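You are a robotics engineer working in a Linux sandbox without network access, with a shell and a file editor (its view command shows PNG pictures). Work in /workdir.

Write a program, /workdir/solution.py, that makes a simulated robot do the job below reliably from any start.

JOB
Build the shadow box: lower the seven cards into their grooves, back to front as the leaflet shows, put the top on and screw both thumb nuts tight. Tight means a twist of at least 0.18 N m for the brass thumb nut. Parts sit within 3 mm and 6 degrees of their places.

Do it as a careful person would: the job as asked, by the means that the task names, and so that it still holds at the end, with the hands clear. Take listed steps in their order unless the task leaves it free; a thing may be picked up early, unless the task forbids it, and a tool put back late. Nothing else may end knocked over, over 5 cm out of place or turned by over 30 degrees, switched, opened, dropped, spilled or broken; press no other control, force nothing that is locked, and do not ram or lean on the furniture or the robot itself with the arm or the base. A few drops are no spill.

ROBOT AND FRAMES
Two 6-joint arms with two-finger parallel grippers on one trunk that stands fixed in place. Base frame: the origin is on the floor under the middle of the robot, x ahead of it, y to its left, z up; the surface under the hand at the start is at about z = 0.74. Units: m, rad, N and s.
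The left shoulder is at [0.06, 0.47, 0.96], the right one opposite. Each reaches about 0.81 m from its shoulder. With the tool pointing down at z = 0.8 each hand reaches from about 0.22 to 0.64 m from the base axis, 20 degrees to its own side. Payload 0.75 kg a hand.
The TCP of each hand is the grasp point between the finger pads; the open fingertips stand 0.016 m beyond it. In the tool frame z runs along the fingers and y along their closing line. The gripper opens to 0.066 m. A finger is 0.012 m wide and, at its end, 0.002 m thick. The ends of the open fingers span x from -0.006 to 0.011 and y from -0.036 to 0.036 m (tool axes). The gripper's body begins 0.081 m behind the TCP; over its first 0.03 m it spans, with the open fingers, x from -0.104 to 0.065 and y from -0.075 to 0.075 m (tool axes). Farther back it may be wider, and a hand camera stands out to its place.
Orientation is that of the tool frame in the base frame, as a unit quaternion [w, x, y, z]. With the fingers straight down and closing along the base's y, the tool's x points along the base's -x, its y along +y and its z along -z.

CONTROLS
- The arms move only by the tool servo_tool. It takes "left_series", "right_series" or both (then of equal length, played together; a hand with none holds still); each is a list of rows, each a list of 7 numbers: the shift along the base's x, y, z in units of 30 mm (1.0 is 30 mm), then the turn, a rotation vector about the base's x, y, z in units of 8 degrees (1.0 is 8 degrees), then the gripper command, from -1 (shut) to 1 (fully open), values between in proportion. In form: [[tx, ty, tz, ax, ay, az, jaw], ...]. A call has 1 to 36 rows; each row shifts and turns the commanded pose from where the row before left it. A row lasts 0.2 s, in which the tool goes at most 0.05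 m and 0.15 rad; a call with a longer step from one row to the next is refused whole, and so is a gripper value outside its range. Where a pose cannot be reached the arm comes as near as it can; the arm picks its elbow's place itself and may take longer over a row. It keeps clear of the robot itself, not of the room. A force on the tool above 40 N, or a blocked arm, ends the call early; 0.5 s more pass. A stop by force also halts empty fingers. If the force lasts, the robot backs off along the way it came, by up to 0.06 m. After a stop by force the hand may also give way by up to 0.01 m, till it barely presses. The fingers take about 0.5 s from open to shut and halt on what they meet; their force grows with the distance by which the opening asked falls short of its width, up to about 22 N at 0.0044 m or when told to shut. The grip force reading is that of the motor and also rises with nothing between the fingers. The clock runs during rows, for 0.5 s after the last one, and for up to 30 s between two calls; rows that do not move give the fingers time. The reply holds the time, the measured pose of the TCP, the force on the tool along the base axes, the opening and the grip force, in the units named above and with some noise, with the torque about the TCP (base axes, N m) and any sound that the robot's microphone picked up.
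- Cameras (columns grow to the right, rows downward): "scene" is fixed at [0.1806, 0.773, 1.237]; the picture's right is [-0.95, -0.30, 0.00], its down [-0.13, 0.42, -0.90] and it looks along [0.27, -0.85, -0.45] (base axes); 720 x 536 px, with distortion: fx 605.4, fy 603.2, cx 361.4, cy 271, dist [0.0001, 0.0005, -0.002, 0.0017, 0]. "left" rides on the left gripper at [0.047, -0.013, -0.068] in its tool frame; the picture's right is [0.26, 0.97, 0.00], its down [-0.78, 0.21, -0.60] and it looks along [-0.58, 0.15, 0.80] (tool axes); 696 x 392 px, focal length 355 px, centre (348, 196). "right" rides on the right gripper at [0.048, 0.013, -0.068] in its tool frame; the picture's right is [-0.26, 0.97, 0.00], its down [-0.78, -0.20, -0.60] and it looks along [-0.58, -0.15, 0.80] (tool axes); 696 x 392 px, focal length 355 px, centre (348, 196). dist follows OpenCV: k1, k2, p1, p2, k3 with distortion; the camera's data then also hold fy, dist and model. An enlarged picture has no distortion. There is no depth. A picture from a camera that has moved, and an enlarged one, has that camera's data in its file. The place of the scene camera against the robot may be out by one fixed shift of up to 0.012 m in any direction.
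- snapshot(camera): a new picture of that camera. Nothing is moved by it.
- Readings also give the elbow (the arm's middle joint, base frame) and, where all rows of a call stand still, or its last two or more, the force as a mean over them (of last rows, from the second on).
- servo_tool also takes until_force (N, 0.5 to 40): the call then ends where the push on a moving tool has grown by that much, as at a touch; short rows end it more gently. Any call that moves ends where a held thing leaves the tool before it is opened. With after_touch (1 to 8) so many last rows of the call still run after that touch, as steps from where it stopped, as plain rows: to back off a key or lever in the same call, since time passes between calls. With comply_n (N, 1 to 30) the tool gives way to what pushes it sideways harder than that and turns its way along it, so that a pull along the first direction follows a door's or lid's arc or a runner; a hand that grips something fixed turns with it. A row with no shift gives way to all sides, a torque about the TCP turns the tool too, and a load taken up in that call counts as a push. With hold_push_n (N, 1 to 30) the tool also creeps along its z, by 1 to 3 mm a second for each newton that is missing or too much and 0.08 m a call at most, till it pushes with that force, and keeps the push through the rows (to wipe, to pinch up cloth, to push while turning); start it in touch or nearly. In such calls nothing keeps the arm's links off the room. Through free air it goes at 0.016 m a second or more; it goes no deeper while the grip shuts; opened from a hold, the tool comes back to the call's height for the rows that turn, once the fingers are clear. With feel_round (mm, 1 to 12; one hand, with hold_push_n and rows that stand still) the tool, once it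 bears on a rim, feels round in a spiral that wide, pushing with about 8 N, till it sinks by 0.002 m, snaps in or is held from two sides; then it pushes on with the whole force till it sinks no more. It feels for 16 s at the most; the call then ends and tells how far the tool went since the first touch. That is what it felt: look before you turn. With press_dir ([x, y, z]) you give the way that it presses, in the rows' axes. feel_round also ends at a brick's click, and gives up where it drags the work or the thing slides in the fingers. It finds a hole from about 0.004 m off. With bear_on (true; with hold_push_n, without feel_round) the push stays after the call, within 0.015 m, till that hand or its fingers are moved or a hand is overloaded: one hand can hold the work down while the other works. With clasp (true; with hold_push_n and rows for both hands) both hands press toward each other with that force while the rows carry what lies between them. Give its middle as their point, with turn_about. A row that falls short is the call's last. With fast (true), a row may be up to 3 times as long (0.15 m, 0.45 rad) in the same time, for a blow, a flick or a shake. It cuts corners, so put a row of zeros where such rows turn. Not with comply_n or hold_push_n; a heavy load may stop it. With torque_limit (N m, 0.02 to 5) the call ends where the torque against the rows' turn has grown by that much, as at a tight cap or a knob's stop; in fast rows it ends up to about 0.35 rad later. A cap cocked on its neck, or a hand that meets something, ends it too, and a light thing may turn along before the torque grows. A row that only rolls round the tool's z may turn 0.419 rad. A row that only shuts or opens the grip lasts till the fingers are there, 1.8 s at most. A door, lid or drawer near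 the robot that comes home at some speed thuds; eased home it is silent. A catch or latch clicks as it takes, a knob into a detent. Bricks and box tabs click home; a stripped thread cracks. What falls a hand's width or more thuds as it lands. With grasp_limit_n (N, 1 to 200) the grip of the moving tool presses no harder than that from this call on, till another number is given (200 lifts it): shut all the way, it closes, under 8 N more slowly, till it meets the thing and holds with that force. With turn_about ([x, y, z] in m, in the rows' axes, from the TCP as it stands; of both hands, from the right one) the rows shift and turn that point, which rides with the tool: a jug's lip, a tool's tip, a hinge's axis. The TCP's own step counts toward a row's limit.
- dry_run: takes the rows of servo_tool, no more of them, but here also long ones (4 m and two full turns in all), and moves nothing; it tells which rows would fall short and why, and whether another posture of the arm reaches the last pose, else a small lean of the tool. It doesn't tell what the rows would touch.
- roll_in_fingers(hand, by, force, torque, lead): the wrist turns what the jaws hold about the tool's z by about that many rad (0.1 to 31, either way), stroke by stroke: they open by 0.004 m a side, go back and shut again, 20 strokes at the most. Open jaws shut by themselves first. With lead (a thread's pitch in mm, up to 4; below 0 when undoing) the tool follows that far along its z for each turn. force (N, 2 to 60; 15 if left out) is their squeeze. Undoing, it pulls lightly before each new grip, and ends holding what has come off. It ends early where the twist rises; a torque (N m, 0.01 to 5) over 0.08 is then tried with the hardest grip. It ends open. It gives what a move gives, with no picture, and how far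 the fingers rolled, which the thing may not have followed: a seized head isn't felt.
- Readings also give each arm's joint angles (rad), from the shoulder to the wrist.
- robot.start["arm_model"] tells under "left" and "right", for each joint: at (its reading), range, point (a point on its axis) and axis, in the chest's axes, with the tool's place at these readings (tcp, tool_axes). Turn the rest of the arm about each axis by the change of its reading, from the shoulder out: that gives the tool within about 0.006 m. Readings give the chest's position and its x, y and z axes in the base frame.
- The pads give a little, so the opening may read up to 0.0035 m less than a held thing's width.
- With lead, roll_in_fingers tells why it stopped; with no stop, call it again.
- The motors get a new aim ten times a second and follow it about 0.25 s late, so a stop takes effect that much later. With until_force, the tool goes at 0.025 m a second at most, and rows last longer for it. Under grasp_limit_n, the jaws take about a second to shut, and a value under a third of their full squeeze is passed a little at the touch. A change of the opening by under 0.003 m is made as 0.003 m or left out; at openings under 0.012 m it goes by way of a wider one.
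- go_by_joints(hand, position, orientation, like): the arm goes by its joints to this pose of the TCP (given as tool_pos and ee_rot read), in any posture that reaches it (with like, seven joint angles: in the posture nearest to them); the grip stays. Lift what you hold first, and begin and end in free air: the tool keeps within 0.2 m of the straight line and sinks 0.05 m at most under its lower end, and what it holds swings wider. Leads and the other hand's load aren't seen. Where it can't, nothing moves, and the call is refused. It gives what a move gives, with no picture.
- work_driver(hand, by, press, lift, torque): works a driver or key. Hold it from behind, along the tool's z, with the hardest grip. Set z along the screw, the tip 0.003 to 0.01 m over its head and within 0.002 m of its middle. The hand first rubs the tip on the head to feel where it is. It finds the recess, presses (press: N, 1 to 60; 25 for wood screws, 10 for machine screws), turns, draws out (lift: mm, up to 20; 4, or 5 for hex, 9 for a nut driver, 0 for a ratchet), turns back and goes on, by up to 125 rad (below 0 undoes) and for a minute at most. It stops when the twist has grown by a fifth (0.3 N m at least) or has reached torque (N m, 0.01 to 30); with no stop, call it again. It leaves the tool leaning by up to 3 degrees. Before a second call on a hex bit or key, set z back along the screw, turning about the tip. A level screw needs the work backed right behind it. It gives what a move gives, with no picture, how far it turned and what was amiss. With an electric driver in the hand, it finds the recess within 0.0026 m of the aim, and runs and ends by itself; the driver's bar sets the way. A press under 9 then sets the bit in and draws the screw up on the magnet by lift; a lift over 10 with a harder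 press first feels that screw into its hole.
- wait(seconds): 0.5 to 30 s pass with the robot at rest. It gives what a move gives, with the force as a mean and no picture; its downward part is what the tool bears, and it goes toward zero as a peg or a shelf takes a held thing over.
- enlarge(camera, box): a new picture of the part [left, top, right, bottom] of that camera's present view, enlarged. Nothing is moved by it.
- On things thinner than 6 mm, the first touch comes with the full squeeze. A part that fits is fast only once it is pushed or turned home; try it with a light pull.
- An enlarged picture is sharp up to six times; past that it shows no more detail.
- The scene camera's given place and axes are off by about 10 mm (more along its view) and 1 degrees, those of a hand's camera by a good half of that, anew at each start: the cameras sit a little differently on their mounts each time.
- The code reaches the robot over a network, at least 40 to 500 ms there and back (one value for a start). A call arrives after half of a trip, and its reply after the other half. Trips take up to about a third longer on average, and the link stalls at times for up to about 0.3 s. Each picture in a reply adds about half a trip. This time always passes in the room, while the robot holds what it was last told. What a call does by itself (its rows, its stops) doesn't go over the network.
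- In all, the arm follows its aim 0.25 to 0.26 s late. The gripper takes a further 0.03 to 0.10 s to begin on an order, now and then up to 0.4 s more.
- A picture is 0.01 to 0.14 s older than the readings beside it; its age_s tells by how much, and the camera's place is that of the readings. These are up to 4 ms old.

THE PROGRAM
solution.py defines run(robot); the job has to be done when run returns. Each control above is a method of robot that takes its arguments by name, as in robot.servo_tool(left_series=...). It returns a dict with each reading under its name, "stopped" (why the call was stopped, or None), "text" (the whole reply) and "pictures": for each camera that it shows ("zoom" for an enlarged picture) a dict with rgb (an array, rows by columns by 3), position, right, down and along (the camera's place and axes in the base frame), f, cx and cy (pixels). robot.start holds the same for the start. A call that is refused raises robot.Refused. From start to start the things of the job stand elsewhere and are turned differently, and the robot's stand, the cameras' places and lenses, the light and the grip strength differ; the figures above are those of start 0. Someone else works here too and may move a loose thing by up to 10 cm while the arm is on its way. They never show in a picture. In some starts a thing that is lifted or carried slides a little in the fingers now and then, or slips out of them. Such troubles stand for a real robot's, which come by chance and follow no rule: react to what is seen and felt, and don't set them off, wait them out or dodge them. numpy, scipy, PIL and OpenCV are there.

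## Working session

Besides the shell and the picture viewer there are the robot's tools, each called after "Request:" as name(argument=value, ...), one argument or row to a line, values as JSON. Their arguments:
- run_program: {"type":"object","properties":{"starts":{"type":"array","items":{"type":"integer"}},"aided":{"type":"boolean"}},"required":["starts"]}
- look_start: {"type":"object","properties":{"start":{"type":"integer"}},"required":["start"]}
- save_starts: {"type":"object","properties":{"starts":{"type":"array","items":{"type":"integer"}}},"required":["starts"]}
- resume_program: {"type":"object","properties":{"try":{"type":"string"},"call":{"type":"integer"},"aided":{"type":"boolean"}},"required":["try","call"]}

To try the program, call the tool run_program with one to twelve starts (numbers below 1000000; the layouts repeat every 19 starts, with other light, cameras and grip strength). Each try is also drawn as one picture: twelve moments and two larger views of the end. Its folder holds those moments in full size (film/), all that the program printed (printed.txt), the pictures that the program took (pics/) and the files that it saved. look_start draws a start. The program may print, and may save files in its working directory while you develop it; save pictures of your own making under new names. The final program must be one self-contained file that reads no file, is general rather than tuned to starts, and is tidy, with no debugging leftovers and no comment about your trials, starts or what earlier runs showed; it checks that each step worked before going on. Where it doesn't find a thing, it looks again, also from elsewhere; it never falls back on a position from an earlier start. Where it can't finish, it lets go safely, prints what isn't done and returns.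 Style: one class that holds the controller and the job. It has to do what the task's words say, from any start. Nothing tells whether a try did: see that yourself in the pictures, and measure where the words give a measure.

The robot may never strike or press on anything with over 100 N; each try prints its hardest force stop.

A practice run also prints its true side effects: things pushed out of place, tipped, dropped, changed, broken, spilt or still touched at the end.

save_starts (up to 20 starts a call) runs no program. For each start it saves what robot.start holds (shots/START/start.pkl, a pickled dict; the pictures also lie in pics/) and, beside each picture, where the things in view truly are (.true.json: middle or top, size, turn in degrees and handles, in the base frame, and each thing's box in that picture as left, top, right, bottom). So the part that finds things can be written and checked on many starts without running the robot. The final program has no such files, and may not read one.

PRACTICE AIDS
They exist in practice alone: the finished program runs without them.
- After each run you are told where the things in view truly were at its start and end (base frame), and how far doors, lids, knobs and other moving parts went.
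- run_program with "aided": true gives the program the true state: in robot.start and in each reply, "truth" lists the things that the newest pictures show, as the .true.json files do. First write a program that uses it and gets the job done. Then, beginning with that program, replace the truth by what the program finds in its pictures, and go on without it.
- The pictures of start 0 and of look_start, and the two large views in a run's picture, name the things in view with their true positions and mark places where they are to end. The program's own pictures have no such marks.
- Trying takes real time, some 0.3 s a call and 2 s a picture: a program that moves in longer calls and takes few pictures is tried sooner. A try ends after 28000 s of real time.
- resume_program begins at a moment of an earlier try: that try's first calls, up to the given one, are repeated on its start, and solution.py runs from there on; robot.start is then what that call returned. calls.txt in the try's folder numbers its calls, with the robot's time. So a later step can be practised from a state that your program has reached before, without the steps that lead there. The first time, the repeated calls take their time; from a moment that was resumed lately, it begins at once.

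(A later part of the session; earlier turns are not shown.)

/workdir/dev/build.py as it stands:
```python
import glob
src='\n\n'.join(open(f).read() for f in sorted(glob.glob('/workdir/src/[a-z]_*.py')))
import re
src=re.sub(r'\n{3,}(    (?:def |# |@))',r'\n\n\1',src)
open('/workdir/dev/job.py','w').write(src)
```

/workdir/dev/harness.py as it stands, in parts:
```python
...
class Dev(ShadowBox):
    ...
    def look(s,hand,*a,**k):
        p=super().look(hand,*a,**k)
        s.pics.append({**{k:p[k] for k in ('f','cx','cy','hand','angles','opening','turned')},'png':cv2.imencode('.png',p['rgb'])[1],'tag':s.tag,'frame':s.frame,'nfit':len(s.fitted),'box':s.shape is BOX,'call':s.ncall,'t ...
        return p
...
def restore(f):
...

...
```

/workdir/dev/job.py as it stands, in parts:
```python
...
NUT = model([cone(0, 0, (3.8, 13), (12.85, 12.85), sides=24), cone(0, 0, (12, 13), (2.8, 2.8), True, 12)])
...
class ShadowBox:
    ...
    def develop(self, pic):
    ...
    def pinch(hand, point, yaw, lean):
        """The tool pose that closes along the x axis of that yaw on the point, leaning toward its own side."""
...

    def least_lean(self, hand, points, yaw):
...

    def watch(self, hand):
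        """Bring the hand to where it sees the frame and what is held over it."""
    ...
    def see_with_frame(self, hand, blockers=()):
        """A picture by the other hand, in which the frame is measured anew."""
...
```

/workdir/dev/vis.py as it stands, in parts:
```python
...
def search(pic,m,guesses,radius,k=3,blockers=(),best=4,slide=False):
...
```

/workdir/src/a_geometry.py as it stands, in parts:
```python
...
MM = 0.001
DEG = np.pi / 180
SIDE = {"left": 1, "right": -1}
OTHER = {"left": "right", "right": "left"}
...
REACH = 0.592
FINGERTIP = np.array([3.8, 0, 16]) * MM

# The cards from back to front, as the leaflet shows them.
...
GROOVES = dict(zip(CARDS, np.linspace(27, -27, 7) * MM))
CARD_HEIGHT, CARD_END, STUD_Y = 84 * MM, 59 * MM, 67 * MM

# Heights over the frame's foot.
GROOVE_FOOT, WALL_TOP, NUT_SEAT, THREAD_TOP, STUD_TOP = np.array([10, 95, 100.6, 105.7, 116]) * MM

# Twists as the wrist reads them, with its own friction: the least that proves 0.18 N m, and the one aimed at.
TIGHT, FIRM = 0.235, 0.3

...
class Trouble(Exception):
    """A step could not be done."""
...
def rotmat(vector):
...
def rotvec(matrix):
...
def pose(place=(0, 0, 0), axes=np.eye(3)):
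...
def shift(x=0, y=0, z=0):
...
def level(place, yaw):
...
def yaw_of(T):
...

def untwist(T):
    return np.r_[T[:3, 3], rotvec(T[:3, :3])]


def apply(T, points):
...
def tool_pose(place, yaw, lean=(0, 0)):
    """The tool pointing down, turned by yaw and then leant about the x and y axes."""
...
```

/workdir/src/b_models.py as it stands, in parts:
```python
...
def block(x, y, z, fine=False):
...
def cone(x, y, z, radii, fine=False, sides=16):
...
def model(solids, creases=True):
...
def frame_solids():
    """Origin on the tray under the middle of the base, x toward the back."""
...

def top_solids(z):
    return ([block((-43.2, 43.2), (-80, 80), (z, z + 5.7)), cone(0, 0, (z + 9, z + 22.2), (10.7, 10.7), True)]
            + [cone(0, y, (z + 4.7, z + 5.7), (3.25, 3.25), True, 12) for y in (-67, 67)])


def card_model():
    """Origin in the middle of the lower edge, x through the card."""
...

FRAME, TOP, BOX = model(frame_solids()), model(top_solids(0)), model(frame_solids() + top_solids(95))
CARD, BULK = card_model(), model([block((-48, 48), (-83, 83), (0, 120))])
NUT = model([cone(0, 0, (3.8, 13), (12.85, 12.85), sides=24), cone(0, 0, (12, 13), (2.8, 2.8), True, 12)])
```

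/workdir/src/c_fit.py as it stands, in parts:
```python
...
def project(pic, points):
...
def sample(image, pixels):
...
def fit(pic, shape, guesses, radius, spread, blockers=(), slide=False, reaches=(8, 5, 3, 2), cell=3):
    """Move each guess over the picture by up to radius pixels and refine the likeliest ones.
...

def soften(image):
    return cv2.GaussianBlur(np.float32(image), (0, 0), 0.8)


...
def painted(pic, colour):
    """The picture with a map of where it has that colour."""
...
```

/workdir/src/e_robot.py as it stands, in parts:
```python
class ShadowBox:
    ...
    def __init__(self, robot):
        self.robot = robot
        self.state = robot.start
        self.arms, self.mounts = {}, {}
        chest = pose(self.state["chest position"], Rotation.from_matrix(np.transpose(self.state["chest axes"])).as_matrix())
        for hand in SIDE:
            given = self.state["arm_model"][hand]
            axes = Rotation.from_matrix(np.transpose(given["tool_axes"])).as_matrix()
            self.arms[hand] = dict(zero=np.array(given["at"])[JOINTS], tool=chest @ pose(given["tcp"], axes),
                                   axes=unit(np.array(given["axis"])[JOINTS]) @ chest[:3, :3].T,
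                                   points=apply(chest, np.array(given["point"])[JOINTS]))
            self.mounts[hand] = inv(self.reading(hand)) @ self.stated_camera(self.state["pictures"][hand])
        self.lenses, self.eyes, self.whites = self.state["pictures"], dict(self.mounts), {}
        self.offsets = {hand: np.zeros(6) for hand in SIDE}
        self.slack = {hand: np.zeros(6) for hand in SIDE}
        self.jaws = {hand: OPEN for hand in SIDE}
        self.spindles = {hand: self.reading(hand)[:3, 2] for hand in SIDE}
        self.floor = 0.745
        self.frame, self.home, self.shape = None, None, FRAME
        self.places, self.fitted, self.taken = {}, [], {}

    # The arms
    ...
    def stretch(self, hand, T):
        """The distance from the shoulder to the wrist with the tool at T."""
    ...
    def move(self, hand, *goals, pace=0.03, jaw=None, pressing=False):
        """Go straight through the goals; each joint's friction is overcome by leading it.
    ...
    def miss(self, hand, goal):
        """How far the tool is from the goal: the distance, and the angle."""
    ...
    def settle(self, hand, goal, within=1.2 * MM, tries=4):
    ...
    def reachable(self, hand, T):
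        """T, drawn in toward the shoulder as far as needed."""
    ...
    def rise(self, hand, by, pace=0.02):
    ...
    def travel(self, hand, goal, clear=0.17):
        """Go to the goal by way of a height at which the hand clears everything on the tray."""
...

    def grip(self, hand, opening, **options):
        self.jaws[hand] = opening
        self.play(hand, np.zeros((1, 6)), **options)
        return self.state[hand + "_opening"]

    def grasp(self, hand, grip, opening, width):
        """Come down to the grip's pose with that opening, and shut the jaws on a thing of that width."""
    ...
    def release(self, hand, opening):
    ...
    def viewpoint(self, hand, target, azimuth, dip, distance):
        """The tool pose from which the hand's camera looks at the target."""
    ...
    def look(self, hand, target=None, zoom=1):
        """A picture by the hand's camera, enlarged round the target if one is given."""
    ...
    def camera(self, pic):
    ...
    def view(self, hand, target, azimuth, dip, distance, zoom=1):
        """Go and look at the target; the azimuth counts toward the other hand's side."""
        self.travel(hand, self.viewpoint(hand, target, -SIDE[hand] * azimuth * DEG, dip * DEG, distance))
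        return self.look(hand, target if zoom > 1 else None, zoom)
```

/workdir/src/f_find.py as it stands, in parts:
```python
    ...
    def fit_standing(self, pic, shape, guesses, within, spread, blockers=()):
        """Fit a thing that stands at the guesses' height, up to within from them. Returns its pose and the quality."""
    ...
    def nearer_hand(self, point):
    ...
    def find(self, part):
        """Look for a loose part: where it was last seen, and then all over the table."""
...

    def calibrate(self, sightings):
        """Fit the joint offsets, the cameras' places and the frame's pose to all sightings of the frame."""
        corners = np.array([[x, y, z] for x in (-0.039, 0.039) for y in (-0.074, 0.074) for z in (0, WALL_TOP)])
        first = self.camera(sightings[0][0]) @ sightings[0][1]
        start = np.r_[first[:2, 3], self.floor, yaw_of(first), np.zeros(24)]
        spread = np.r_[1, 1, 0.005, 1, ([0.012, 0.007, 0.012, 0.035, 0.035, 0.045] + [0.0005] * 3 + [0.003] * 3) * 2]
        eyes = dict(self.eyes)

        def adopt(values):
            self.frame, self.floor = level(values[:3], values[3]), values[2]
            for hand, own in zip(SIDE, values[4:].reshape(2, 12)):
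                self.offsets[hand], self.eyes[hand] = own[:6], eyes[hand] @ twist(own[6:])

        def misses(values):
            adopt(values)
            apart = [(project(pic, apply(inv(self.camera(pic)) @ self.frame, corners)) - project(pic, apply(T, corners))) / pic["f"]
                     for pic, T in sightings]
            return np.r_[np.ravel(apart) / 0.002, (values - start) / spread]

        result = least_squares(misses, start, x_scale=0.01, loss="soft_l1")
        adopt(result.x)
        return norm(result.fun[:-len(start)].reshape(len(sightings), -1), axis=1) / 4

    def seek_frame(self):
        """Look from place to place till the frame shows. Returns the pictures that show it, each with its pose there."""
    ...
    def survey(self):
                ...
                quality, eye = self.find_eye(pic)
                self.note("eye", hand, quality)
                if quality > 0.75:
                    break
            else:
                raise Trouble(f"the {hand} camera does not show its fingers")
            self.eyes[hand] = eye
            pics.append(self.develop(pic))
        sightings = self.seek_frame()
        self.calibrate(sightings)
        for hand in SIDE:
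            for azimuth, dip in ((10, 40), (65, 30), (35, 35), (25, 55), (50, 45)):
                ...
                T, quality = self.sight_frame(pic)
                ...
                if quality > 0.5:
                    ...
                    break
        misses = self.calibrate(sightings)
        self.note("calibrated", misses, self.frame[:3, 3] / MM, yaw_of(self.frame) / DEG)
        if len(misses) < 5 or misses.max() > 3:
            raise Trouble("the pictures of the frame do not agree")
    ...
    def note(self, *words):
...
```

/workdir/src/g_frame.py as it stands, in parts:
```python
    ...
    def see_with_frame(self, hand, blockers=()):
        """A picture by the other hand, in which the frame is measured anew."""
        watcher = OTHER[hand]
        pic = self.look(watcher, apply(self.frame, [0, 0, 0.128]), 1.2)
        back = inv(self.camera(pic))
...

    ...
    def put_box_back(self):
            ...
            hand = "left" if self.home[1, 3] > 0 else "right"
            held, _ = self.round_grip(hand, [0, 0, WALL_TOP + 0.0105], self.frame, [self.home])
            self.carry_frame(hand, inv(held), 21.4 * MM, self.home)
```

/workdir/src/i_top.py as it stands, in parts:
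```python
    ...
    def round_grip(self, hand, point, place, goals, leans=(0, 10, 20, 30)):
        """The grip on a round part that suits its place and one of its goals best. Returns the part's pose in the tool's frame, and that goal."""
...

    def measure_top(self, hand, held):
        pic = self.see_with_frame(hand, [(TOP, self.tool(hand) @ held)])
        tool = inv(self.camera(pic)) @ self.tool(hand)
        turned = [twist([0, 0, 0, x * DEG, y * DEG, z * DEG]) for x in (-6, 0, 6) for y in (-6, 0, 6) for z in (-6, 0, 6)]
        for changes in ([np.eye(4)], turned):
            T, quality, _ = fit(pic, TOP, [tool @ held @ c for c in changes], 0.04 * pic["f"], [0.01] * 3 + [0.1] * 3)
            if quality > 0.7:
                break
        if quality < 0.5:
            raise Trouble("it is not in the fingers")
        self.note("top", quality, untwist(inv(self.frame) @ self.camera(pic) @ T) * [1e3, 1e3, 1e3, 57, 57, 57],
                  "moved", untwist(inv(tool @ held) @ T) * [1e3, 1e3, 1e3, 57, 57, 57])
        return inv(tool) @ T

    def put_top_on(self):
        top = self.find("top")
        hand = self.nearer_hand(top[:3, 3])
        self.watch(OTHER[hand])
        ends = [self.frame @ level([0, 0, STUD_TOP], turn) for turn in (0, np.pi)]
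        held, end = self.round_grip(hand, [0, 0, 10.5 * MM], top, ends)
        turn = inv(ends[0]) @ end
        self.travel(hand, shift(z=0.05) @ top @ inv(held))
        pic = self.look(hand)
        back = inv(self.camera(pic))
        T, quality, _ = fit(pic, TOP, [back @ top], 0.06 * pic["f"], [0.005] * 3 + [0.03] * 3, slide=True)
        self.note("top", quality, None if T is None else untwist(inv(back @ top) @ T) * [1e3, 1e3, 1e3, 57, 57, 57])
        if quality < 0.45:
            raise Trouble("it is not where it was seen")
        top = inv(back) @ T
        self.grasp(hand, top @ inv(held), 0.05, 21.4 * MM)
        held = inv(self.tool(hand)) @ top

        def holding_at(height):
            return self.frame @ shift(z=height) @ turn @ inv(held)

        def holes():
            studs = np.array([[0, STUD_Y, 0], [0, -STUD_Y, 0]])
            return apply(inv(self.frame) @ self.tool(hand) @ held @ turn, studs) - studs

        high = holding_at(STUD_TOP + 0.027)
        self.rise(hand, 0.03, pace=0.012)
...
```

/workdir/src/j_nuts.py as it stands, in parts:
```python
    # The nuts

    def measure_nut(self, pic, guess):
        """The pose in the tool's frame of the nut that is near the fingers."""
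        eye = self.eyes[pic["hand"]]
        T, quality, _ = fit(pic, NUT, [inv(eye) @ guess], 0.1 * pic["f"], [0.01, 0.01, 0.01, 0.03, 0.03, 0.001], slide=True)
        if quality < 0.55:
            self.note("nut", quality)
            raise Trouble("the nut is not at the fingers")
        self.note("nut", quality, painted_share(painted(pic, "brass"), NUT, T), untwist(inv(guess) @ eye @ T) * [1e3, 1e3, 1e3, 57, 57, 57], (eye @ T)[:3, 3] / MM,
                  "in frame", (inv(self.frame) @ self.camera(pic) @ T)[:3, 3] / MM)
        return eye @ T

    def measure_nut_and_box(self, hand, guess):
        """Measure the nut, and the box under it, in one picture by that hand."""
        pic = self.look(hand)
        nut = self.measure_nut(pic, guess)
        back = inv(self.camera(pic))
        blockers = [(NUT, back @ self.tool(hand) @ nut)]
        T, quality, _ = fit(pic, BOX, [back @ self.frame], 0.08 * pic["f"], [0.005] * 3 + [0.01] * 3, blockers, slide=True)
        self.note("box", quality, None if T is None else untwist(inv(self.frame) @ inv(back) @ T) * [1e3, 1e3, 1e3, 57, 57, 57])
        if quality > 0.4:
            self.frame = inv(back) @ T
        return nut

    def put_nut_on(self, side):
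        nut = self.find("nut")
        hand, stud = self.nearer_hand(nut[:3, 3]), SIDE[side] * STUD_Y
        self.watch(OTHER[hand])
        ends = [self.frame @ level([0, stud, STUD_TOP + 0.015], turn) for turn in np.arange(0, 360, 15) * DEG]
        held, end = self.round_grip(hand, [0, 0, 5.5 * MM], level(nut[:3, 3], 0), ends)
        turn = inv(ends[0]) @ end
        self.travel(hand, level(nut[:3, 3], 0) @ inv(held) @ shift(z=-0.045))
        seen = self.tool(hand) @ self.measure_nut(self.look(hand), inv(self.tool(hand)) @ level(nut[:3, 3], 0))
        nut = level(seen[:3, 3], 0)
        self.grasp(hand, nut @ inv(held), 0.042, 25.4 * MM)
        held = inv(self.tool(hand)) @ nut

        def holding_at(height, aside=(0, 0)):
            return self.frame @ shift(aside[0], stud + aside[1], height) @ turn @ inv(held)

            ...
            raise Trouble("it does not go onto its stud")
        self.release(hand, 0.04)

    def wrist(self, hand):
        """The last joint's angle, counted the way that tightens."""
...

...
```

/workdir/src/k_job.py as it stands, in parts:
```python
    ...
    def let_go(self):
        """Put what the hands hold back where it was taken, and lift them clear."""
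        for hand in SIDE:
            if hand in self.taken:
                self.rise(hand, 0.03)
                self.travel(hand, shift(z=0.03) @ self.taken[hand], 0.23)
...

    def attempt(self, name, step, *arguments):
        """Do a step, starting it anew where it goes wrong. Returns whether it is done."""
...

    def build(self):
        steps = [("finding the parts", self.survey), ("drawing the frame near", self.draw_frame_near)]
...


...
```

```bash
cd /workdir; cp -r src src_v1; python3 - <<'E'
import re
def sub(f,a,b,n=1):
    s=open(f).read(); assert s.count(a)>=1,(f,a); 
    if n==1: assert s.count(a)==1,(f,a,s.count(a))
    open(f,'w').write(s.replace(a,b))
f='src/a_geometry.py'
sub(f,'FINGERTIP = np.array([3.8, 0, 16]) * MM\n','FINGERTIP, PALM = np.array([[3.8, 0, 16], [0, 0, -100]]) * MM\n')
f='src/b_models.py'
sub(f,'''def top_solids(z):
    return ([block((-43.2, 43.2), (-80, 80), (z, z + 5.7)), cone(0, 0, (z + 9, z + 22.2), (10.7, 10.7), True)]
            + [cone(0, y, (z + 4.7, z + 5.7), (3.25, 3.25), True, 12) for y in (-67, 67)])
''','''def top_solids(x=0, y=0, z=0):
    return ([block((x - 43.2, x + 43.2), (y - 80, y + 80), (z, z + 5.7)), cone(x, y, (z + 9, z + 22.2), (10.7, 10.7), True)]
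            + [cone(x, y + hole, (z + 4.7, z + 5.7), (3.25, 3.25), True, 12) for hole in (-67, 67)])
''')
sub(f,'''FRAME, TOP, BOX = model(frame_solids()), model(top_solids(0)), model(frame_solids() + top_solids(95))
CARD, BULK = card_model(), model([block((-48, 48), (-83, 83), (0, 120))])
''','''FRAME, TOP, CARD = model(frame_solids()), model(top_solids()), card_model()
BULK = model([block((-48, 48), (-83, 83), (0, 120))])
''')
f='src/c_fit.py'
sub(f,'''def soften(image):''','''def fit_held(pic, shape, T, slips, *arguments, **options):
    """Fit a held thing at T and, where that matches poorly, also after each of the slips that it may have made."""
    found = fit(pic, shape, [T], *arguments, **options)
    if found[1] < 0.7:
        found = max(found, fit(pic, shape, [T @ slip for slip in slips], *arguments, **options), key=lambda item: item[1])
    return found[:2]


def soften(image):''')
f='src/a_geometry.py'
sub(f,'''def untwist(T):''','''def pivot(point, turn):
    return pose(point) @ pose(axes=rotmat(turn)) @ pose(-point)


def untwist(T):''')
f='src/e_robot.py'
sub(f,'''        self.frame, self.home, self.shape = None, None, FRAME
        self.places, self.fitted, self.taken = {}, [], {}
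''','''        self.frame, self.home, self.rim, self.shape = None, None, None, FRAME
        self.places, self.fitted, self.taken = {}, [], {}
        self.again = False
''')
sub(f,'''    def grip(self, hand, opening, **options):''','''    def carry(self, hand, goal):
        """Lift what the hand has taken to the goal's height, and go there."""
        self.rise(hand, 0.025, pace=0.012)
        self.rise(hand, goal[2, 3] - self.tool(hand)[2, 3], pace=0.03)
        self.move(hand, goal)

    def line_up(self, hand, goal, points, within):
        """Go to the goal till those points of the tool's frame are within that much of their places, in x and y."""
        for _ in range(7):
            self.move(hand, goal, pace=0.012)
            off = np.abs(apply(self.tool(hand) - goal, points))[:, :2]
            self.note("off", off.ravel() / MM)
            if (off < within).all():
                break
        if off.max() > 8 * MM:
            raise Trouble("the arm cannot line it up")

    def park(self, hand, y):
        self.travel(hand, tool_pose([0.3, y, 1.0], 0))

    def grip(self, hand, opening, **options):''')
sub(f,'''        """Go and look at the target; the azimuth counts toward the other hand's side."""
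        self.travel(hand, self.viewpoint(hand, target, -SIDE[hand] * azimuth * DEG, dip * DEG, distance))
''','''        """Go and look at the target; the azimuth counts toward the side of the other hand, which makes room."""
        goal = self.viewpoint(hand, target, -SIDE[hand] * azimuth * DEG, dip * DEG, distance)
        if SIDE[hand] * apply(goal - self.tool(OTHER[hand]), PALM)[1] < 0.2:
            self.park(OTHER[hand], goal[1, 3] - SIDE[hand] * 0.28)
        self.travel(hand, goal)
''')
f='src/f_find.py'
sub(f,'''    def calibrate(self, sightings):
        """Fit the joint offsets, the cameras' places and the frame's pose to all sightings of the frame."""''','''    def calibrate(self, sightings, eyes):
        """Fit the joint offsets, the cameras' places and the frame's pose to the sightings. Returns each one's miss."""''')
sub(f,'''        eyes = dict(self.eyes)

        def adopt''','''
        def adopt''')
sub(f,'''        sightings = self.seek_frame()
        self.calibrate(sightings)
''','''        sightings, eyes = self.seek_frame(), dict(self.eyes)
        self.calibrate(sightings, eyes)
''')
sub(f,'''        misses = self.calibrate(sightings)
''','''        misses = self.calibrate(sightings, eyes)
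        self.note("misses", misses)
        if misses.max() > 0.7 and len(sightings) > 5:
            del sightings[misses.argmax()]
            misses = self.calibrate(sightings, eyes)
''')
sub(f,'misses.max() > 3','misses.max() > 1.2')
E
cat > src/h_cards.py <<'E'
    # The cards

    def take_card(self, hand, colour):
        """Pinch the card in its holder. Returns its pose in the tool's frame."""
        card = self.places[colour]
        top, yaw = apply(card, [0, 0, CARD_HEIGHT]), yaw_of(card)
        over_frame = apply(self.frame, [GROOVES[colour], 0, STUD_TOP + CARD_HEIGHT + 0.03])
        lean = self.least_lean(hand, [top + [0, 0, 0.02], over_frame], yaw)
        self.travel(hand, self.pinch(hand, top + [0, 0, 0.06], yaw, lean))
        self.move(hand, self.reachable(hand, self.pinch(hand, top + [0, 0, 0.04], yaw, lean)))
        guesses = [level(card[:3, 3], yaw + turn) for turn in np.arange(-12, 13, 3) * DEG]
        seen, quality = self.fit_standing(painted(self.look(hand), colour), CARD, guesses, 0.015, [0.01, 0.01, 0.001, 0.003, 0.02, 0.05])
        self.note(colour, quality, None if seen is None else ((apply(seen, [0, 0, CARD_HEIGHT]) - top) / MM, rotvec(seen[:3, :3]) / DEG))
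        if quality < 0.1:
            raise Trouble("it is not where it was seen")
        card = level(card[:3, 3], yaw_of(seen)) @ shift(-apply(inv(seen), top)[0])
        self.grasp(hand, self.pinch(hand, apply(card, [0, 0, CARD_HEIGHT - 0.008]), yaw_of(card), lean), 0.024, 2.4 * MM)
        return inv(self.tool(hand)) @ card

    def square_card(self, hand):
        """Stand the held card on the tray beside its holder, which turns it back in the fingers."""
        beside = shift(-0.025) @ self.taken[hand]
        self.travel(hand, shift(z=0.05) @ beside, 0.24)
        self.settle(hand, shift(z=0.04) @ beside, 4 * MM)
        self.move(hand, shift(z=-0.003) @ beside, pace=0.008, pressing=True)

    def measure_card(self, hand, colour, held):
        """Find the frame and the held card in the other hand's picture. Returns the card's pose in the tool's frame."""
        pic = self.see_with_frame(hand, [(CARD, self.tool(hand) @ held)])
        back = inv(self.camera(pic))
        tool, blockers = back @ self.tool(hand), [(FRAME, back @ self.frame)]
        slips = [shift(y=y) @ pivot(np.array([0, 0, CARD_HEIGHT]), [roll * DEG, 0, 0])
                 for y in np.linspace(-0.02, 0.02, 5) for roll in range(-28, 29, 4)]
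        T, quality = fit_held(painted(pic, colour), CARD, tool @ held, slips, 0.05 * pic["f"], [0.01] * 3 + [0.1] * 3, blockers)
        self.note(colour, quality, None if T is None else untwist(shift(-GROOVES[colour]) @ inv(back @ self.frame) @ T) * [1e3, 1e3, 1e3, 57, 57, 57],
                  "moved", None if T is None else untwist(inv(tool @ held) @ T) * [1e3, 1e3, 1e3, 57, 57, 57])
        if quality < 0.5:
            raise Trouble("it is not in the fingers")
        # The picture is least sure of the distance, which the pinch tells as well.
        tip = apply(tool, FINGERTIP)
        return inv(tool) @ pose(tip * 0.5 * apply(inv(T), tip)[0] / (tip @ T[:3, 0])) @ T

    def card_is_home(self, hand, colour):
        """Whether the other hand sees the card's colour end just where its top edge belongs."""
        seat = shift(GROOVES[colour], 0, GROOVE_FOOT)
        pic = painted(self.see_with_frame(hand, [(CARD, self.frame @ seat)]), colour)
        points = np.stack(np.broadcast_arrays(0, np.linspace(-0.04, 0.04, 17), CARD_HEIGHT + np.array([[-5], [-3], [5], [7]]) * MM), 2)
        share = sample(pic["paint"], project(pic, apply(inv(self.camera(pic)) @ self.frame @ seat, points)))
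        self.note("seat", colour, share.mean(1))
        if share[:2].mean() - share[2:].mean() < 0.3:
            return False
        self.fitted.append((CARD, seat))
        return True

    def insert_card(self, colour):
        if self.again and self.card_is_home("right", colour):
            return
        if self.again or colour not in self.places:
            self.find(colour)
        hand = self.nearer_hand(self.places[colour][:3, 3])
        self.watch(OTHER[hand])
        held = square = self.take_card(hand, colour)
        corners = np.array([[0, CARD_END, 0], [0, -CARD_END, 0]])

        def holding_at(height, aside=(0, 0)):
            return self.frame @ shift(GROOVES[colour] + aside[0], aside[1], height) @ inv(held)

        self.carry(hand, holding_at(STUD_TOP + 0.015))
        for aside in np.array([(0, 0), (0, 0), (0, 2), (0, -2), (1.5, 0), (-1.5, 0), (0, 0)]) * MM:
            held = self.measure_card(hand, colour, held)
            if norm(untwist(inv(square) @ held)[3:]) > 9 * DEG or self.stretch(hand, holding_at(STUD_TOP + 0.008)) > REACH + 0.008:
                self.square_card(hand)
                held = square
                self.carry(hand, holding_at(STUD_TOP + 0.015))
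                continue
            self.settle(hand, holding_at(STUD_TOP + 0.008), 3 * MM)
            self.line_up(hand, holding_at(WALL_TOP + 0.005, aside), apply(held, corners), [1.2 * MM, 2 * MM])
            self.move(hand, holding_at(WALL_TOP - 0.017, aside), pace=0.008, pressing=True)
            held = self.measure_card(hand, colour, held)
            off = apply(shift(-GROOVES[colour]) @ inv(self.frame) @ self.tool(hand) @ held, corners) - corners
            self.note("corners", off.ravel() / MM)
            if (np.abs(off) < [3.8 * MM, 6 * MM, WALL_TOP - 0.01]).all():
                break
            self.rise(hand, 0.04, pace=0.012)
        else:
            raise Trouble("it does not enter its groove")
        self.move(hand, holding_at(GROOVE_FOOT + 0.012), pace=0.012, pressing=True)
        self.release(hand, 0.014)
        if not self.card_is_home(hand, colour):
            raise Trouble("it has not gone down its groove")
E
grep -h "moved" runs/035_start*/log.txt | grep -v top | python3 -c "
import sys,re,numpy as np
v=np.array([[float(x) for x in re.search(r'\[(.*?)\]',l).group(1).split()] for l in sys.stdin])
v=v[v[:,2]<100]; print(len(v)); print(np.percentile(v,[0,2,10,50,90,98,100],axis=0).round(1))"
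grep -h " mv " runs/035_start*/log.txt | grep "op 0.001" | python3 -c "
import sys,re,numpy as np
v=np.array([[float(re.search(r'st (\S+)',l).group(1)),float(re.search(r'\[ ?(\d+)',l).group(1))] for l in sys.stdin]); print(np.sort(v[:,0])[-40:])"
```

```text
84
[[-12.8  -9.7  74.3 -12.5  -1.8  -5.2]
 [ -2.5  -4.4  75.1  -2.1  -1.2  -0.8]
 [ -1.1  -0.9  76.7  -0.6  -0.7  -0.3]
 [ -0.5   0.9  79.1   0.2  -0.2   0.1]
 [  1.1   2.9  82.8   0.8   0.4   0.4]
 [  2.    6.   88.4   2.2   1.    0.8]
 [  2.2  30.1  90.5  25.    1.5   1.4]]
[0.585 0.586 0.587 0.588 0.588 0.589 0.589 0.59  0.59  0.59  0.59  0.59
 0.59  0.591 0.591 0.591 0.591 0.591 0.591 0.591 0.591 0.591 0.592 0.592
 0.592 0.592 0.592 0.592 0.592 0.624 0.629 0.629 0.629 0.629 0.629 0.629
 0.637 0.637 0.637 0.637]
```

```bash
cd /workdir; cat > /tmp/st.py <<'E'
import glob,re,numpy as np,sys
np.set_printoptions(precision=2,suppress=True,linewidth=200)
R={}
for d in sorted(glob.glob('runs/%s_start*'%sys.argv[1])):
    if d.endswith('035_start106'): continue
    for m in re.finditer(r'\d (yellow|pink|purple|blue|teal|green|black) [\d.]+ \[([^\]]*)\] moved \[([^\]]*)\]',open(d+'/log.txt').read()):
        v=np.array([float(x) for x in (m.group(2)+' '+m.group(3)).split()])
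        R.setdefault((m.group(1),v[2]<100),[]).append(v)
for c in "yellow pink blue green purple teal black".split():
    v=np.array(R[c,True]); print(c,'in  ',v[:,:3].mean(0),v[:,:3].std(0),'moved',v[:,6:9].mean(0),v[:,6:9].std(0))
    v=np.array(R[c,False]); print(c,'high',' '*36,'moved',v[:,6:9].mean(0),v[:,6:9].std(0))
E
python3 /tmp/st.py 03[35]
```

```text
yellow in   [ 0.74  1.32 77.79] [0.85 1.23 2.44] moved [ 1.2   0.82 -1.5 ] [0.95 1.28 1.09]
yellow high                                      moved [ 1.57  1.1  -0.03] [1.42 1.34 2.39]
pink in   [ 0.98  1.41 78.57] [0.78 1.19 3.44] moved [ 1.18  1.21 -1.29] [0.89 1.19 0.87]
pink high                                      moved [ 0.09  0.94 -1.02] [1.28 1.62 1.25]
blue in   [-0.22 -0.19 80.07] [0.64 2.02 3.35] moved [ 0.22 -0.24 -0.6 ] [0.62 1.8  1.24]
blue high                                      moved [-0.11  0.18  0.9 ] [1.47 1.42 0.74]
green in   [-0.6  -0.38 79.13] [0.34 1.   1.48] moved [ 0.06 -0.29 -0.17] [0.55 0.99 0.52]
green high                                      moved [-0.52 -0.35  0.82] [1.04 0.66 1.5 ]
purple in   [-0.64  0.71 79.07] [0.77 0.87 1.47] moved [-0.82  1.39  0.47] [0.74 0.87 1.03]
purple high                                      moved [ 1.3  -0.71 -1.54] [0.9  1.09 1.86]
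teal in   [-0.63  1.5  80.61] [0.63 0.91 1.98] moved [-0.56  1.86  0.92] [0.81 1.05 0.9 ]
teal high                                      moved [ 0.18 -1.   -0.21] [1.49 1.37 1.58]
black in   [-0.52  1.03 77.34] [0.67 0.95 2.  ] moved [-0.15  1.35 -1.43] [0.5  0.99 1.2 ]
black high                                      moved [ 0.27 -0.24 -0.53] [1.18 1.29 1.9 ]
```

```bash
cd /workdir; python3 - <<'E'
def sub(f,a,b,n=1):
    s=open(f).read(); assert s.count(a)>=1,(f,a); 
    if n==1: assert s.count(a)==1,(f,a,s.count(a))
    open(f,'w').write(s.replace(a,b))
f='src/i_top.py'
s=open(f).read(); i=s.index('    def measure_top')
open(f,'w').write(s[:i]+'''    def measure_top(self, hand, held):
        """Find the frame and the held top in the other hand's picture. Returns the top's pose in the tool's frame."""
        pic = self.see_with_frame(hand, [(TOP, self.tool(hand) @ held)])
        tool = inv(self.camera(pic)) @ self.tool(hand)
        slips = [pivot(KNOB, np.array([x, y, z]) @ held[:3, :3] * DEG) for x in (-6, 0, 6) for y in range(-24, 25, 6) for z in (-6, 0, 6)]
        T, quality = fit_held(pic, TOP, tool @ held, slips, 0.04 * pic["f"], [0.01] * 3 + [0.1] * 3)
        if quality < 0.5:
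            raise Trouble("it is not in the fingers")
        self.note("top", quality, untwist(inv(self.frame) @ self.camera(pic) @ T) * [1e3, 1e3, 1e3, 57, 57, 57],
                  "moved", untwist(inv(tool @ held) @ T) * [1e3, 1e3, 1e3, 57, 57, 57])
        return inv(tool) @ T

    def top_is_on(self, hand):
        """Whether the other hand sees the top lie flat on the frame, which makes it a part of the frame's model."""
        seat = shift(z=WALL_TOP)
        pic = self.see_with_frame(hand, [(TOP, self.frame @ seat)])
        frame = inv(self.camera(pic)) @ self.frame
        T, quality, _ = fit(pic, TOP, [frame @ seat], 0.03 * pic["f"], [0.01] * 3 + [0.1] * 3)
        self.note("top on", quality, None if T is None else apply(inv(frame @ seat) @ T - np.eye(4), STUDS).ravel() / MM)
        if quality < 0.6:
            return False
        off = apply(inv(frame @ seat) @ T, STUDS) - STUDS
        if np.abs(off).max() > 3 * MM:
            return False
        self.shape = model(frame_solids() + top_solids(*np.clip(off.mean(0)[:2] / MM, -0.8, 0.8), WALL_TOP / MM))
        return True

    def put_top_on(self):
        if self.again and self.top_is_on("right"):
            return
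        top = self.find("top")
        hand = self.nearer_hand(top[:3, 3])
        self.watch(OTHER[hand])
        ends = [self.frame @ level([0, 0, STUD_TOP], turn) for turn in (0, np.pi)]
        held, end = self.round_grip(hand, KNOB, top, ends)
        turn = inv(ends[0]) @ end
        self.travel(hand, shift(z=0.05) @ top @ inv(held))
        pic = self.look(hand)
        back = inv(self.camera(pic))
        T, quality, _ = fit(pic, TOP, [back @ top], 0.06 * pic["f"], [0.005] * 3 + [0.03] * 3, slide=True)
        self.note("top", quality, None if T is None else untwist(inv(back @ top) @ T) * [1e3, 1e3, 1e3, 57, 57, 57])
        if quality < 0.45:
            raise Trouble("it is not where it was seen")
        top = inv(back) @ T
        self.grasp(hand, top @ inv(held), 0.05, 21.4 * MM)
        held = inv(self.tool(hand)) @ top

        def holding_at(height, aside=(0, 0)):
            return self.frame @ shift(*aside, height) @ turn @ inv(held)

        self.carry(hand, holding_at(STUD_TOP + 0.027))
        for aside in SEARCH:
            held = self.measure_top(hand, held)
            self.move(hand, holding_at(STUD_TOP + 0.008), pace=0.012)
            held = self.measure_top(hand, held)
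            self.line_up(hand, holding_at(STUD_TOP + 0.004, aside), apply(held, STUDS), 1 * MM)
            self.move(hand, holding_at(STUD_TOP - 0.012, aside), pace=0.006, pressing=True)
            held = self.measure_top(hand, held)
            if (apply(inv(self.frame) @ self.tool(hand) @ held, STUDS)[:, 2] < STUD_TOP - 0.005).all():
                break
            self.rise(hand, 0.02, pace=0.012)
        else:
            raise Trouble("it does not go onto the studs")
        self.move(hand, holding_at(WALL_TOP), pace=0.008, pressing=True)
        self.release(hand, 0.04)
        if not self.top_is_on(hand):
            raise Trouble("it does not lie on the frame")
''')
f='src/a_geometry.py'
sub(f,'''CARD_HEIGHT, CARD_END, STUD_Y = 84 * MM, 59 * MM, 67 * MM
''','''CARD_HEIGHT, CARD_END, STUD_Y = 84 * MM, 59 * MM, 67 * MM
STUDS = np.array([[0, STUD_Y, 0], [0, -STUD_Y, 0]])
KNOB = np.array([0, 0, 10.5 * MM])

# Where a part is tried, one place after the other, round the place at which it is seen to belong.
SEARCH = np.array([(0, 0), (0, 0), (0, -1), (0, 1), (1, 0), (-1, 0), (1, -1), (-1, 1), (1, 1), (-1, -1)]) * 1.3 * MM
''')
sub('src/h_cards.py','for aside in np.array([(0, 0), (0, 0), (0, 2), (0, -2), (1.5, 0), (-1.5, 0), (0, 0)]) * MM:','for aside in SEARCH:')
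f='src/g_frame.py'
sub(f,'[0, 0, WALL_TOP + 0.0105]','KNOB + [0, 0, WALL_TOP]')
sub(f,'''        watcher = OTHER[hand]
        pic = self.look(watcher, apply(self.frame, [0, 0, 0.128]), 1.2)''','''        self.watch(OTHER[hand])
        pic = self.look(OTHER[hand], apply(self.frame, [0, 0, 0.128]), 1.2)''')
sub(f,'''        self.release(hand, 0.04)
        self.watch(OTHER[hand])
''','''        self.release(hand, 0.04)
''')
f='src/j_nuts.py'
s=open(f).read(); i=s.index('    def wrist(')
open(f,'w').write('''    # The nuts

    def measure_nut(self, pic, guess):
        """The pose in the tool's frame of the nut that is near the fingers."""
        eye = self.eyes[pic["hand"]]
        slips = [pivot(NUT_GRIP, tip * DEG * guess[1, :3]) for tip in range(-30, 31, 5)]
        T, quality = fit_held(pic, NUT, inv(eye) @ guess, slips, 0.1 * pic["f"], [0.01, 0.01, 0.01, 0.03, 0.03, 0.001], slide=True)
        if quality < 0.55:
            self.note("nut", quality)
            raise Trouble("the nut is not at the fingers")
        self.note("nut", quality, untwist(inv(guess) @ eye @ T) * [1e3, 1e3, 1e3, 57, 57, 57], (eye @ T)[:3, 3] / MM,
                  "in frame", (inv(self.frame) @ self.camera(pic) @ T)[:3, 3] / MM)
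        return eye @ T

    def measure_nut_and_box(self, hand, guess):
        """Measure the nut, and the box under it, in one picture by that hand."""
        pic = self.look(hand)
        nut = self.measure_nut(pic, guess)
        back = inv(self.camera(pic))
        blockers = [(NUT, back @ self.tool(hand) @ nut)]
        T, quality, _ = fit(pic, self.shape, [back @ self.frame], 0.08 * pic["f"], [0.005] * 3 + [0.01] * 3, blockers, slide=True)
        self.note("box", quality, None if T is None else untwist(inv(self.frame) @ inv(back) @ T) * [1e3, 1e3, 1e3, 57, 57, 57])
        if quality > 0.4:
            self.frame = inv(back) @ T
        return nut

    def nut_is_on(self, hand, side):
        """Whether the other hand sees a nut sit on the thread of that side's stud."""
        seat = shift(0, SIDE[side] * STUD_Y, THREAD_TOP)
        pic = self.see_with_frame(hand, [(NUT, self.frame @ seat)])
        expected = inv(self.camera(pic)) @ self.frame @ seat
        T, quality, _ = fit(pic, NUT, [expected], 0.015 * pic["f"], [0.002] * 3 + [0.03, 0.03, 0.001], slide=True, reaches=(5, 3, 2))
        self.note("nut on", quality, None if T is None else untwist(inv(expected) @ T) * [1e3, 1e3, 1e3, 57, 57, 57])
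        return quality > 0.55 and norm((T - expected)[:3, 3]) < 6 * MM

    def put_nut_on(self, side):
        if self.again and self.nut_is_on("right", side):
            return
        nut = level(self.find("nut")[:3, 3], 0)
        hand, stud = self.nearer_hand(nut[:3, 3]), SIDE[side] * STUD_Y
        self.watch(OTHER[hand])
        ends = [self.frame @ level([0, stud, STUD_TOP + 0.015], turn) for turn in np.arange(0, 360, 15) * DEG]
        held, end = self.round_grip(hand, NUT_GRIP, nut, ends)
        turn = inv(ends[0]) @ end
        self.travel(hand, nut @ inv(held) @ shift(z=-0.045))
        seen = self.tool(hand) @ self.measure_nut(self.look(hand), inv(self.tool(hand)) @ nut)
        nut = level(seen[:3, 3], 0)
        self.grasp(hand, nut @ inv(held), 0.042, 25.4 * MM)
        held = inv(self.tool(hand)) @ nut

        def holding_at(height, aside=(0, 0)):
            return self.frame @ shift(aside[0], stud + aside[1], height) @ turn @ inv(held)

        self.carry(hand, holding_at(STUD_TOP + 0.03))
        self.see_with_frame(hand, [(NUT, self.tool(hand) @ held)])
        for aside in SEARCH:
            self.move(hand, holding_at(STUD_TOP + 0.014), pace=0.012)
            held = self.measure_nut_and_box(hand, held)
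            self.line_up(hand, holding_at(STUD_TOP + 0.004, aside), [held[:3, 3]], 0.8 * MM)
            self.move(hand, holding_at(THREAD_TOP - 0.002, aside), pace=0.006, pressing=True)
            held = self.measure_nut_and_box(hand, held)
            nut = inv(self.frame) @ self.tool(hand) @ held
            self.note("hole", (nut[:3, 3] - [0, stud, 0]) / MM, np.arccos(nut[2, 2]) / DEG)
            if nut[2, 3] < THREAD_TOP + 0.0045 and norm(nut[:2, 2]) < 10 * DEG:
                break
            self.rise(hand, 0.015, pace=0.012)
        else:
            raise Trouble("it does not go onto its stud")
        self.release(hand, 0.04)
        if not self.nut_is_on(hand, side):
            raise Trouble("it does not sit on its stud")

'''+s[i:])
sub('src/a_geometry.py','KNOB = np.array([0, 0, 10.5 * MM])\n','''
# Where the fingertips take the top and a nut.
KNOB, NUT_GRIP = np.array([[0, 0, 10.5], [0, 0, 5.5]]) * MM
''')
f='src/k_job.py'
s=open(f).read(); i=s.index('    def attempt('); j=s.index('    def build(')
open(f,'w').write(s[:i]+'''    def recover(self):
        """Empty the hands and make sure of the frame's place."""
        self.let_go()
        if self.home is not None:
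            try:
                self.see_with_frame("right")
            except Trouble:
                self.seek_frame()

    def attempt(self, name, step, *arguments):
        """Do a step, starting it anew where it goes wrong. Returns whether it is done."""
        for self.again in [False] + [True] * 4:
            try:
                self.note("STEP", name)
                if self.again:
                    self.recover()
                step(*arguments)
                return True
            except Trouble as trouble:
                self.note("TROUBLE", name, trouble)
                print(f"Trouble with {name}: {trouble}.")
        return False

    def clear_hands(self):
        if self.again:
            self.let_go()
        for hand, side in SIDE.items():
            self.park(hand, side * 0.28)

'''+s[j:])
sub(f,'''        for hand in SIDE:
            self.travel(hand, tool_pose([0.3, SIDE[hand] * 0.25, 1.0], 0))
''','''        self.attempt("clearing the hands", self.clear_hands, bool(steps))
''')
sub(f,'''    def clear_hands(self):
        if self.again:
            self.let_go()
''','''    def clear_hands(self, holding):
        if holding:
            self.let_go()
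''')
sub(f,'''        for self.again in [False] + [True] * 4:
            try:''','''        for count in range(5):
            self.again = count > 0
            try:''')
sub('dev/harness.py',"'box':s.shape is BOX","'box':s.shape is not FRAME")
E
python3 dev/build.py; cat > /tmp/t1.py <<'E'
import sys; sys.path.insert(0,'/workdir/dev')
from tools import *
import time
def prep(s,p):
    s.frame=p['frame']; s.fitted=s.allfit[:p['nfit']]; s.shape=model(frame_solids()+top_solids(0,0,95)) if p['box'] else FRAME
    hand=OTHER[p['hand']]
    s.angles=lambda h:p['both'][h][0]
    for h in SIDE: s.state[h+'_opening']=p['both'][h][1]
    s.look=lambda *a,**k:s.develop(dict(p)); s.watch=lambda h:None
    return hand
if __name__=='__main__':
  for d in sorted(glob.glob('/workdir/runs/033_start*')):
    s=restore(d+'/log.pkl'); s.allfit=s.fitted; s.note=lambda *a:(a[0]!='frame' and print('    ',*a,end=''))
    W=[p for p in s.pics if p['call']>30 and not np.allclose(p['turned'],np.eye(4))]
    print(d)
    for p in W:
        if p['nfit']>=6:
            print(p['call'],p['hand'],p['nfit'],p['box'],end='')
            try:
                if not p['box']: print(' ',s.top_is_on(prep(s,p)),end='')
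                else:
                    for side in SIDE: print(' ',s.nut_is_on(prep(s,p),side),end='')
            except Trouble as t: print(t,end='')
            print()
E
python3 /tmp/t1.py
```

```text
/workdir/runs/033_start11
170 left 6 False     top on 0.381820106404 [ 1.66 -1.74  4.27  2.04 -1.73  3.22]  False
173 left 6 False     top on 0.41184230739309463 [-2.03  0.18  6.67 -0.72  0.19  5.12]  False
177 left 6 False     top on 0.446072957832914 [-1.6  -0.9   5.46 -1.96 -0.87  8.13]  False
190 right 7 False     top on 0.34957400229033686 [ 9.54 -3.51  9.28  6.5  -3.44 12.35]  False
192 right 7 False     top on 0.31362690743903004 [9.68 4.44 3.03 4.77 4.53 3.94]  False
197 right 7 False     top on 0.548638765965575 [ 0.75 -0.34 11.47  0.05 -0.31  8.68]  False
201 right 7 False     top on 0.8124428996065385 [-0.41 -0.27  0.81 -0.53 -0.27  1.08]  True
214 left 7 True     nut on 0.09088169894063416 [ 3.75  3.21 -1.98 -0.13  0.06  0.  ]  False     nut on 0.2664885613397183 [-6.75 -1.06 -4.97 -0.02 -0.12 -0.  ]  False
238 left 7 True     nut on 0.8918404881108708 [ 0.43 -0.14  0.1   0.35  0.03 -0.  ]  True     nut on 0.23441771882817677 [-1.63  1.93 -4.62  0.12  0.04  0.  ]  False
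420 left 7 True     nut on 0.8712158626300056 [-0.04  0.8  -3.79  0.48  0.16 -0.  ]  True     nut on 0.7828919707314271 [-0.24  1.59 -3.51  0.47  0.49  0.  ]  True
435 left 7 True     nut on 0.8483976300067481 [-0.11  0.93 -3.84  0.43  0.24 -0.  ]  True     nut on 0.6388291954840319 [ 0.46  2.51 -3.31  0.33  0.21  0.  ]  True
/workdir/runs/033_start14
194 left 6 False     top on 0.36354117026771393 [-5.81 -9.28 -4.21 -7.09 -9.27 -3.02]  False
198 left 6 False     top on 0.3721213631678806 [ 1.09 -1.29 -0.45  0.91 -1.28  0.8 ]  False
202 left 6 False     top on 0.4002739430451657 [ -6.27  -8.58  -2.2  -10.8   -8.46   1.13]  False
217 right 7 False     top on 0.18843922338446287 [-3.22  3.49  0.68  0.88  3.56 -1.11]  False
219 right 7 False     top on 0.31912766106827783 [9.82 1.11 6.59 5.67 1.18 7.42]  False
227 right 7 False     top on 0.8446711978789022 [-0.55  1.24  7.84 -0.26  1.25  7.19]  False
231 right 7 False     top on 0.8365560071201033 [-0.94 -0.78  0.71 -1.03 -0.78  1.49]  True
246 left 7 True     nut on 0.16844126748540134 [ 0.95  3.76 -5.54  0.18 -0.12  0.  ]  False     nut on 0.24312007749950262 [ 9.19  1.95  5.95 -0.13 -0.04 -0.  ]  False
272 left 7 True     nut on 0.8801796798847983 [ 1.29  0.55 -0.3   0.39  0.24  0.  ]  True     nut on 0.25569949152296684 [-9.28 -2.64 -4.86  0.28  0.11  0.  ]  False
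512 left 7 True     nut on 0.7785520737530348 [ 0.27  1.67 -4.25  0.51  0.39 -0.  ]  True     nut on 0.6525288325069818 [-0.3   2.26 -3.57  0.3   0.26  0.  ]  True
526 left 7 True     nut on 0.7717505204927394 [ 0.29  1.56 -4.39  0.38  0.51  0.  ]  True     nut on 0.7633954873110698 [-0.58  1.65 -3.94  0.27  0.22  0.  ]  True
/workdir/runs/033_start2
171 left 6 False     top on 0.37554257505310346 [0.15 6.09 7.9  0.45 6.09 6.95]  False
176 left 6 False     top on 0.35782603072957136 [-6.12 -7.27 -7.98 -8.16 -7.25 -6.81]  False
180 left 6 False     top on 0.40292464054377647 [-1.71  0.39  6.84 -1.09  0.39  7.35]  False
193 right 7 False     top on 0.4020182233371541 [-1.9   3.34  3.27 -1.76  3.35  1.75]  False
195 right 7 False     top on 0.35142640553397875 [ 9.72 -5.71 11.86  1.89 -5.4  16.33]  False
198 right 7 False     top on 0.8462053903332591 [-0.17  1.68  7.4  -0.24  1.68  7.54]  False
202 right 7 False     top on 0.8296556194255348 [-1.15 -1.23  0.98 -1.13 -1.23  0.68]  True
215 left 7 True     nut on 0.1251406803214583 [ 1.81  3.88 -4.8  -0.01 -0.1  -0.  ]  False     nut on 0 [ 6.56  0.54  4.94  0.   -0.   -0.  ]  False
237 left 7 True     nut on 0.9150573495267749 [ 0.69 -0.09  0.47  0.28  0.21  0.  ]  True     nut on 0.24597590839142575 [-9.37 -1.87 -5.26  0.03 -0.21 -0.  ]  False
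470 right 7 True     nut on 0.7885553024036606 [-0.46 -1.65 -3.58 -0.82  0.38 -0.  ]  True     nut on 0.7505212933655006 [-0.23 -0.98 -3.69 -0.73  0.3   0.  ]  True
484 right 7 True     nut on 0.7937983509442966 [-0.17 -1.83 -3.6  -0.69  0.4   0.  ]  True     nut on 0.7459442531721673 [-0.47 -1.18 -3.5  -0.33  0.36 -0.  ]  True
/workdir/runs/033_start7
173 left 6 False     top on 0.45906531163284886 [-1.61 -1.09  5.63 -0.9  -1.09  5.12]  False
177 left 6 False     top on 0.4951028996781606 [ 1.12 -2.   -0.97 -0.05 -1.97  1.32]  False
181 left 6 False     top on 0.48522001302873985 [-1.57 -0.73  5.8  -1.97 -0.72  7.47]  False
196 right 7 False     top on 0.23792895688505217 [ 7.24  4.78  2.55  7.01  4.85 -1.93]  False
198 right 7 False     top on 0.2791310928473778 [ 4.77  2.34 11.24  2.14  2.42  7.46]  False
205 right 7 False     top on 0.5619342004497878 [-1.11  0.69 10.18  1.    0.71  8.89]  False
209 right 7 False     top on 0.7937473236447393 [ 0.48  0.54  0.71 -0.12  0.54  0.72]  True
222 left 7 True     nut on 0.1178274174954268 [ 2.68  4.3  -4.03 -0.07 -0.08  0.  ]  False     nut on 0.14624864459413436 [-7.18 -0.58 -5.49 -0.01 -0.16 -0.  ]  False
242 left 7 True     nut on 0.9179549495770785 [ 0.17 -0.41  0.39  0.34 -0.05 -0.  ]  True     nut on 0.12820798946882622 [ 6.68  2.69  1.97 -0.   -0.16 -0.  ]  False
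```

```bash
cd /workdir; sed -i 's/return quality > 0.55 and norm((T - expected)\[:3, 3\]) < 6 \* MM/return quality > 0.5/' src/j_nuts.py; sed -i 's/if quality < 0.6:\n            return False/X/' src/i_top.py; python3 dev/build.py; cat > /tmp/t2.py <<'E'
import sys; sys.path.insert(0,'/workdir/dev'); sys.path.insert(0,'/tmp')
from tools import *
from t1 import prep
import time
from multiprocessing import Pool
def one(d):
    rng=np.random.default_rng(1)
    s=restore(d+'/log.pkl'); s.allfit=s.fitted; s.note=lambda *a:None; out=[]
    W=[p for p in s.pics if p['call']>40 and not np.allclose(p['turned'],np.eye(4))]
    for p in W[::4]:
        hand=prep(s,p); s.see_with_frame(hand); F=s.frame
        a=rng.uniform(0,6.28); r=rng.uniform(.03,.1); y=rng.uniform(-20,20)
        s.frame=F@level([r*np.cos(a),r*np.sin(a),0],y*DEG); t=time.time()
        try: s.see_with_frame(hand); e='%.1f'%(norm((s.frame-F)[:3,3])*1e3)
        except Trouble: e='lost'
        out.append('%d/%.0f/%.0f:%s(%.1fs)'%(p['nfit'],r*1e3,y,e,time.time()-t))
    return ' '.join(out)
if __name__=='__main__':
    for o in Pool(4).map(one,sorted(glob.glob('/workdir/runs/033_start*'))): print(o)
E
nproc; python3 /tmp/t2.py
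```

```text
2multiprocessing.pool.RemoteTraceback: 
"""
Traceback (most recent call last):
  File "/tmp/t2.py", line 11, in one
    hand=prep(s,p); s.see_with_frame(hand); F=s.frame
                    ~~~~~~~~~~~~~~~~^^^^^^
  File "/workdir/dev/job.py", line 870, in see_with_frame
    raise Trouble("the frame is not in sight")
job.Trouble: the frame is not in sight
"""

The above exception was the direct cause of the following exception:

Traceback (most recent call last):
  File "/tmp/t2.py", line 19, in <module>
    for o in Pool(4).map(one,sorted(glob.glob('/workdir/runs/033_start*'))): print(o)
             ~~~~~~~~~~~^^^^^^^^^^^^^^^^^^^^^^^^^^^^^^^^^^^^^^^^^^^^^^^^^^^
job.Trouble: the frame is not in sight
```

```bash
cd /workdir; python3 - <<'E'
s=open('/tmp/t2.py').read()
s=s.replace("hand=prep(s,p); s.see_with_frame(hand); F=s.frame","""hand=prep(s,p)
        try: s.see_with_frame(hand)
        except Trouble: out.append('base%d'%p['call']); continue
        F=s.frame""").replace('Pool(4)','Pool(2)')
open('/tmp/t2.py','w').write(s)
E
python3 /tmp/t2.py; grep -h "frame 0" runs/03[35]_start*/log.txt | awk '$4<0.62{print}' | cut -c1-100 | head -20
```

```text
0/97/-14:lost(1.3s) 1/52/-3:lost(1.1s) 2/59/2:lost(1.3s) 4/83/2:lost(1.1s) 5/85/-8:lost(1.2s) 6/39/-4:0.7(0.5s) base201 7/48/10:0.1(1.5s)
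0/97/-14:0.0(1.2s) 1/52/-3:lost(1.1s) 2/59/2:lost(1.3s) 3/83/2:1.2(1.3s) 4/85/-8:lost(1.4s) 6/39/-4:0.7(0.6s) 7/48/10:0.1(1.4s) 7/64/19:2.1(1.4s)
0/97/-14:7.7(0.7s) 1/52/-3:lost(1.3s) 2/59/2:lost(0.7s) 4/83/2:lost(1.4s) 5/85/-8:lost(1.1s) 6/39/-4:0.5(0.6s) base202 7/48/10:0.0(1.8s)
0/97/-14:0.0(0.8s) 1/52/-3:lost(1.4s) 2/59/2:lost(1.3s) 4/83/2:lost(1.1s) 5/85/-8:lost(1.3s) 6/39/-4:0.6(0.6s) 7/48/10:lost(1.0s)
 10  16.2 frame 0.589
246 469.5 frame 0.549 [-0.35 -1.23  1.5   0.02 -0.28  0.27]
272 514.0 frame 0.6 [-4.1   1.31  0.84  0.55 -0.13 -1.25]
512 967.3 frame 0.558 [ 1.52  1.91 -0.9   0.65 -0.22 -1.43]
526 990.3 frame 0.544 [-1.78  0.7  -1.67 -0.16  0.26  0.65]
215 345.3 frame 0.583 [-0.68 -0.72 -0.48  0.55  0.05  0.28]
222 409.4 frame 0.578 [-0.27 -1.03 -0.23 -0.3   0.16  0.22]
 12  18.1 frame 0.332
236 382.2 frame 0.605 [ 0.59 -1.13 -0.05 -0.37 -0.21  0.29]
223 358.8 frame 0.601 [-0.39 -0.07  1.46  0.2  -0.56  0.09]
 10  16.9 frame 0.613
217 429.7 frame 0.556 [ 0.05  0.19  1.03  0.15 -0.03  0.19]
 10  17.7 frame 0.617
224 437.2 frame 0.606 [ 0.08 -1.18 -0.04 -0.23 -0.15  0.19]
```

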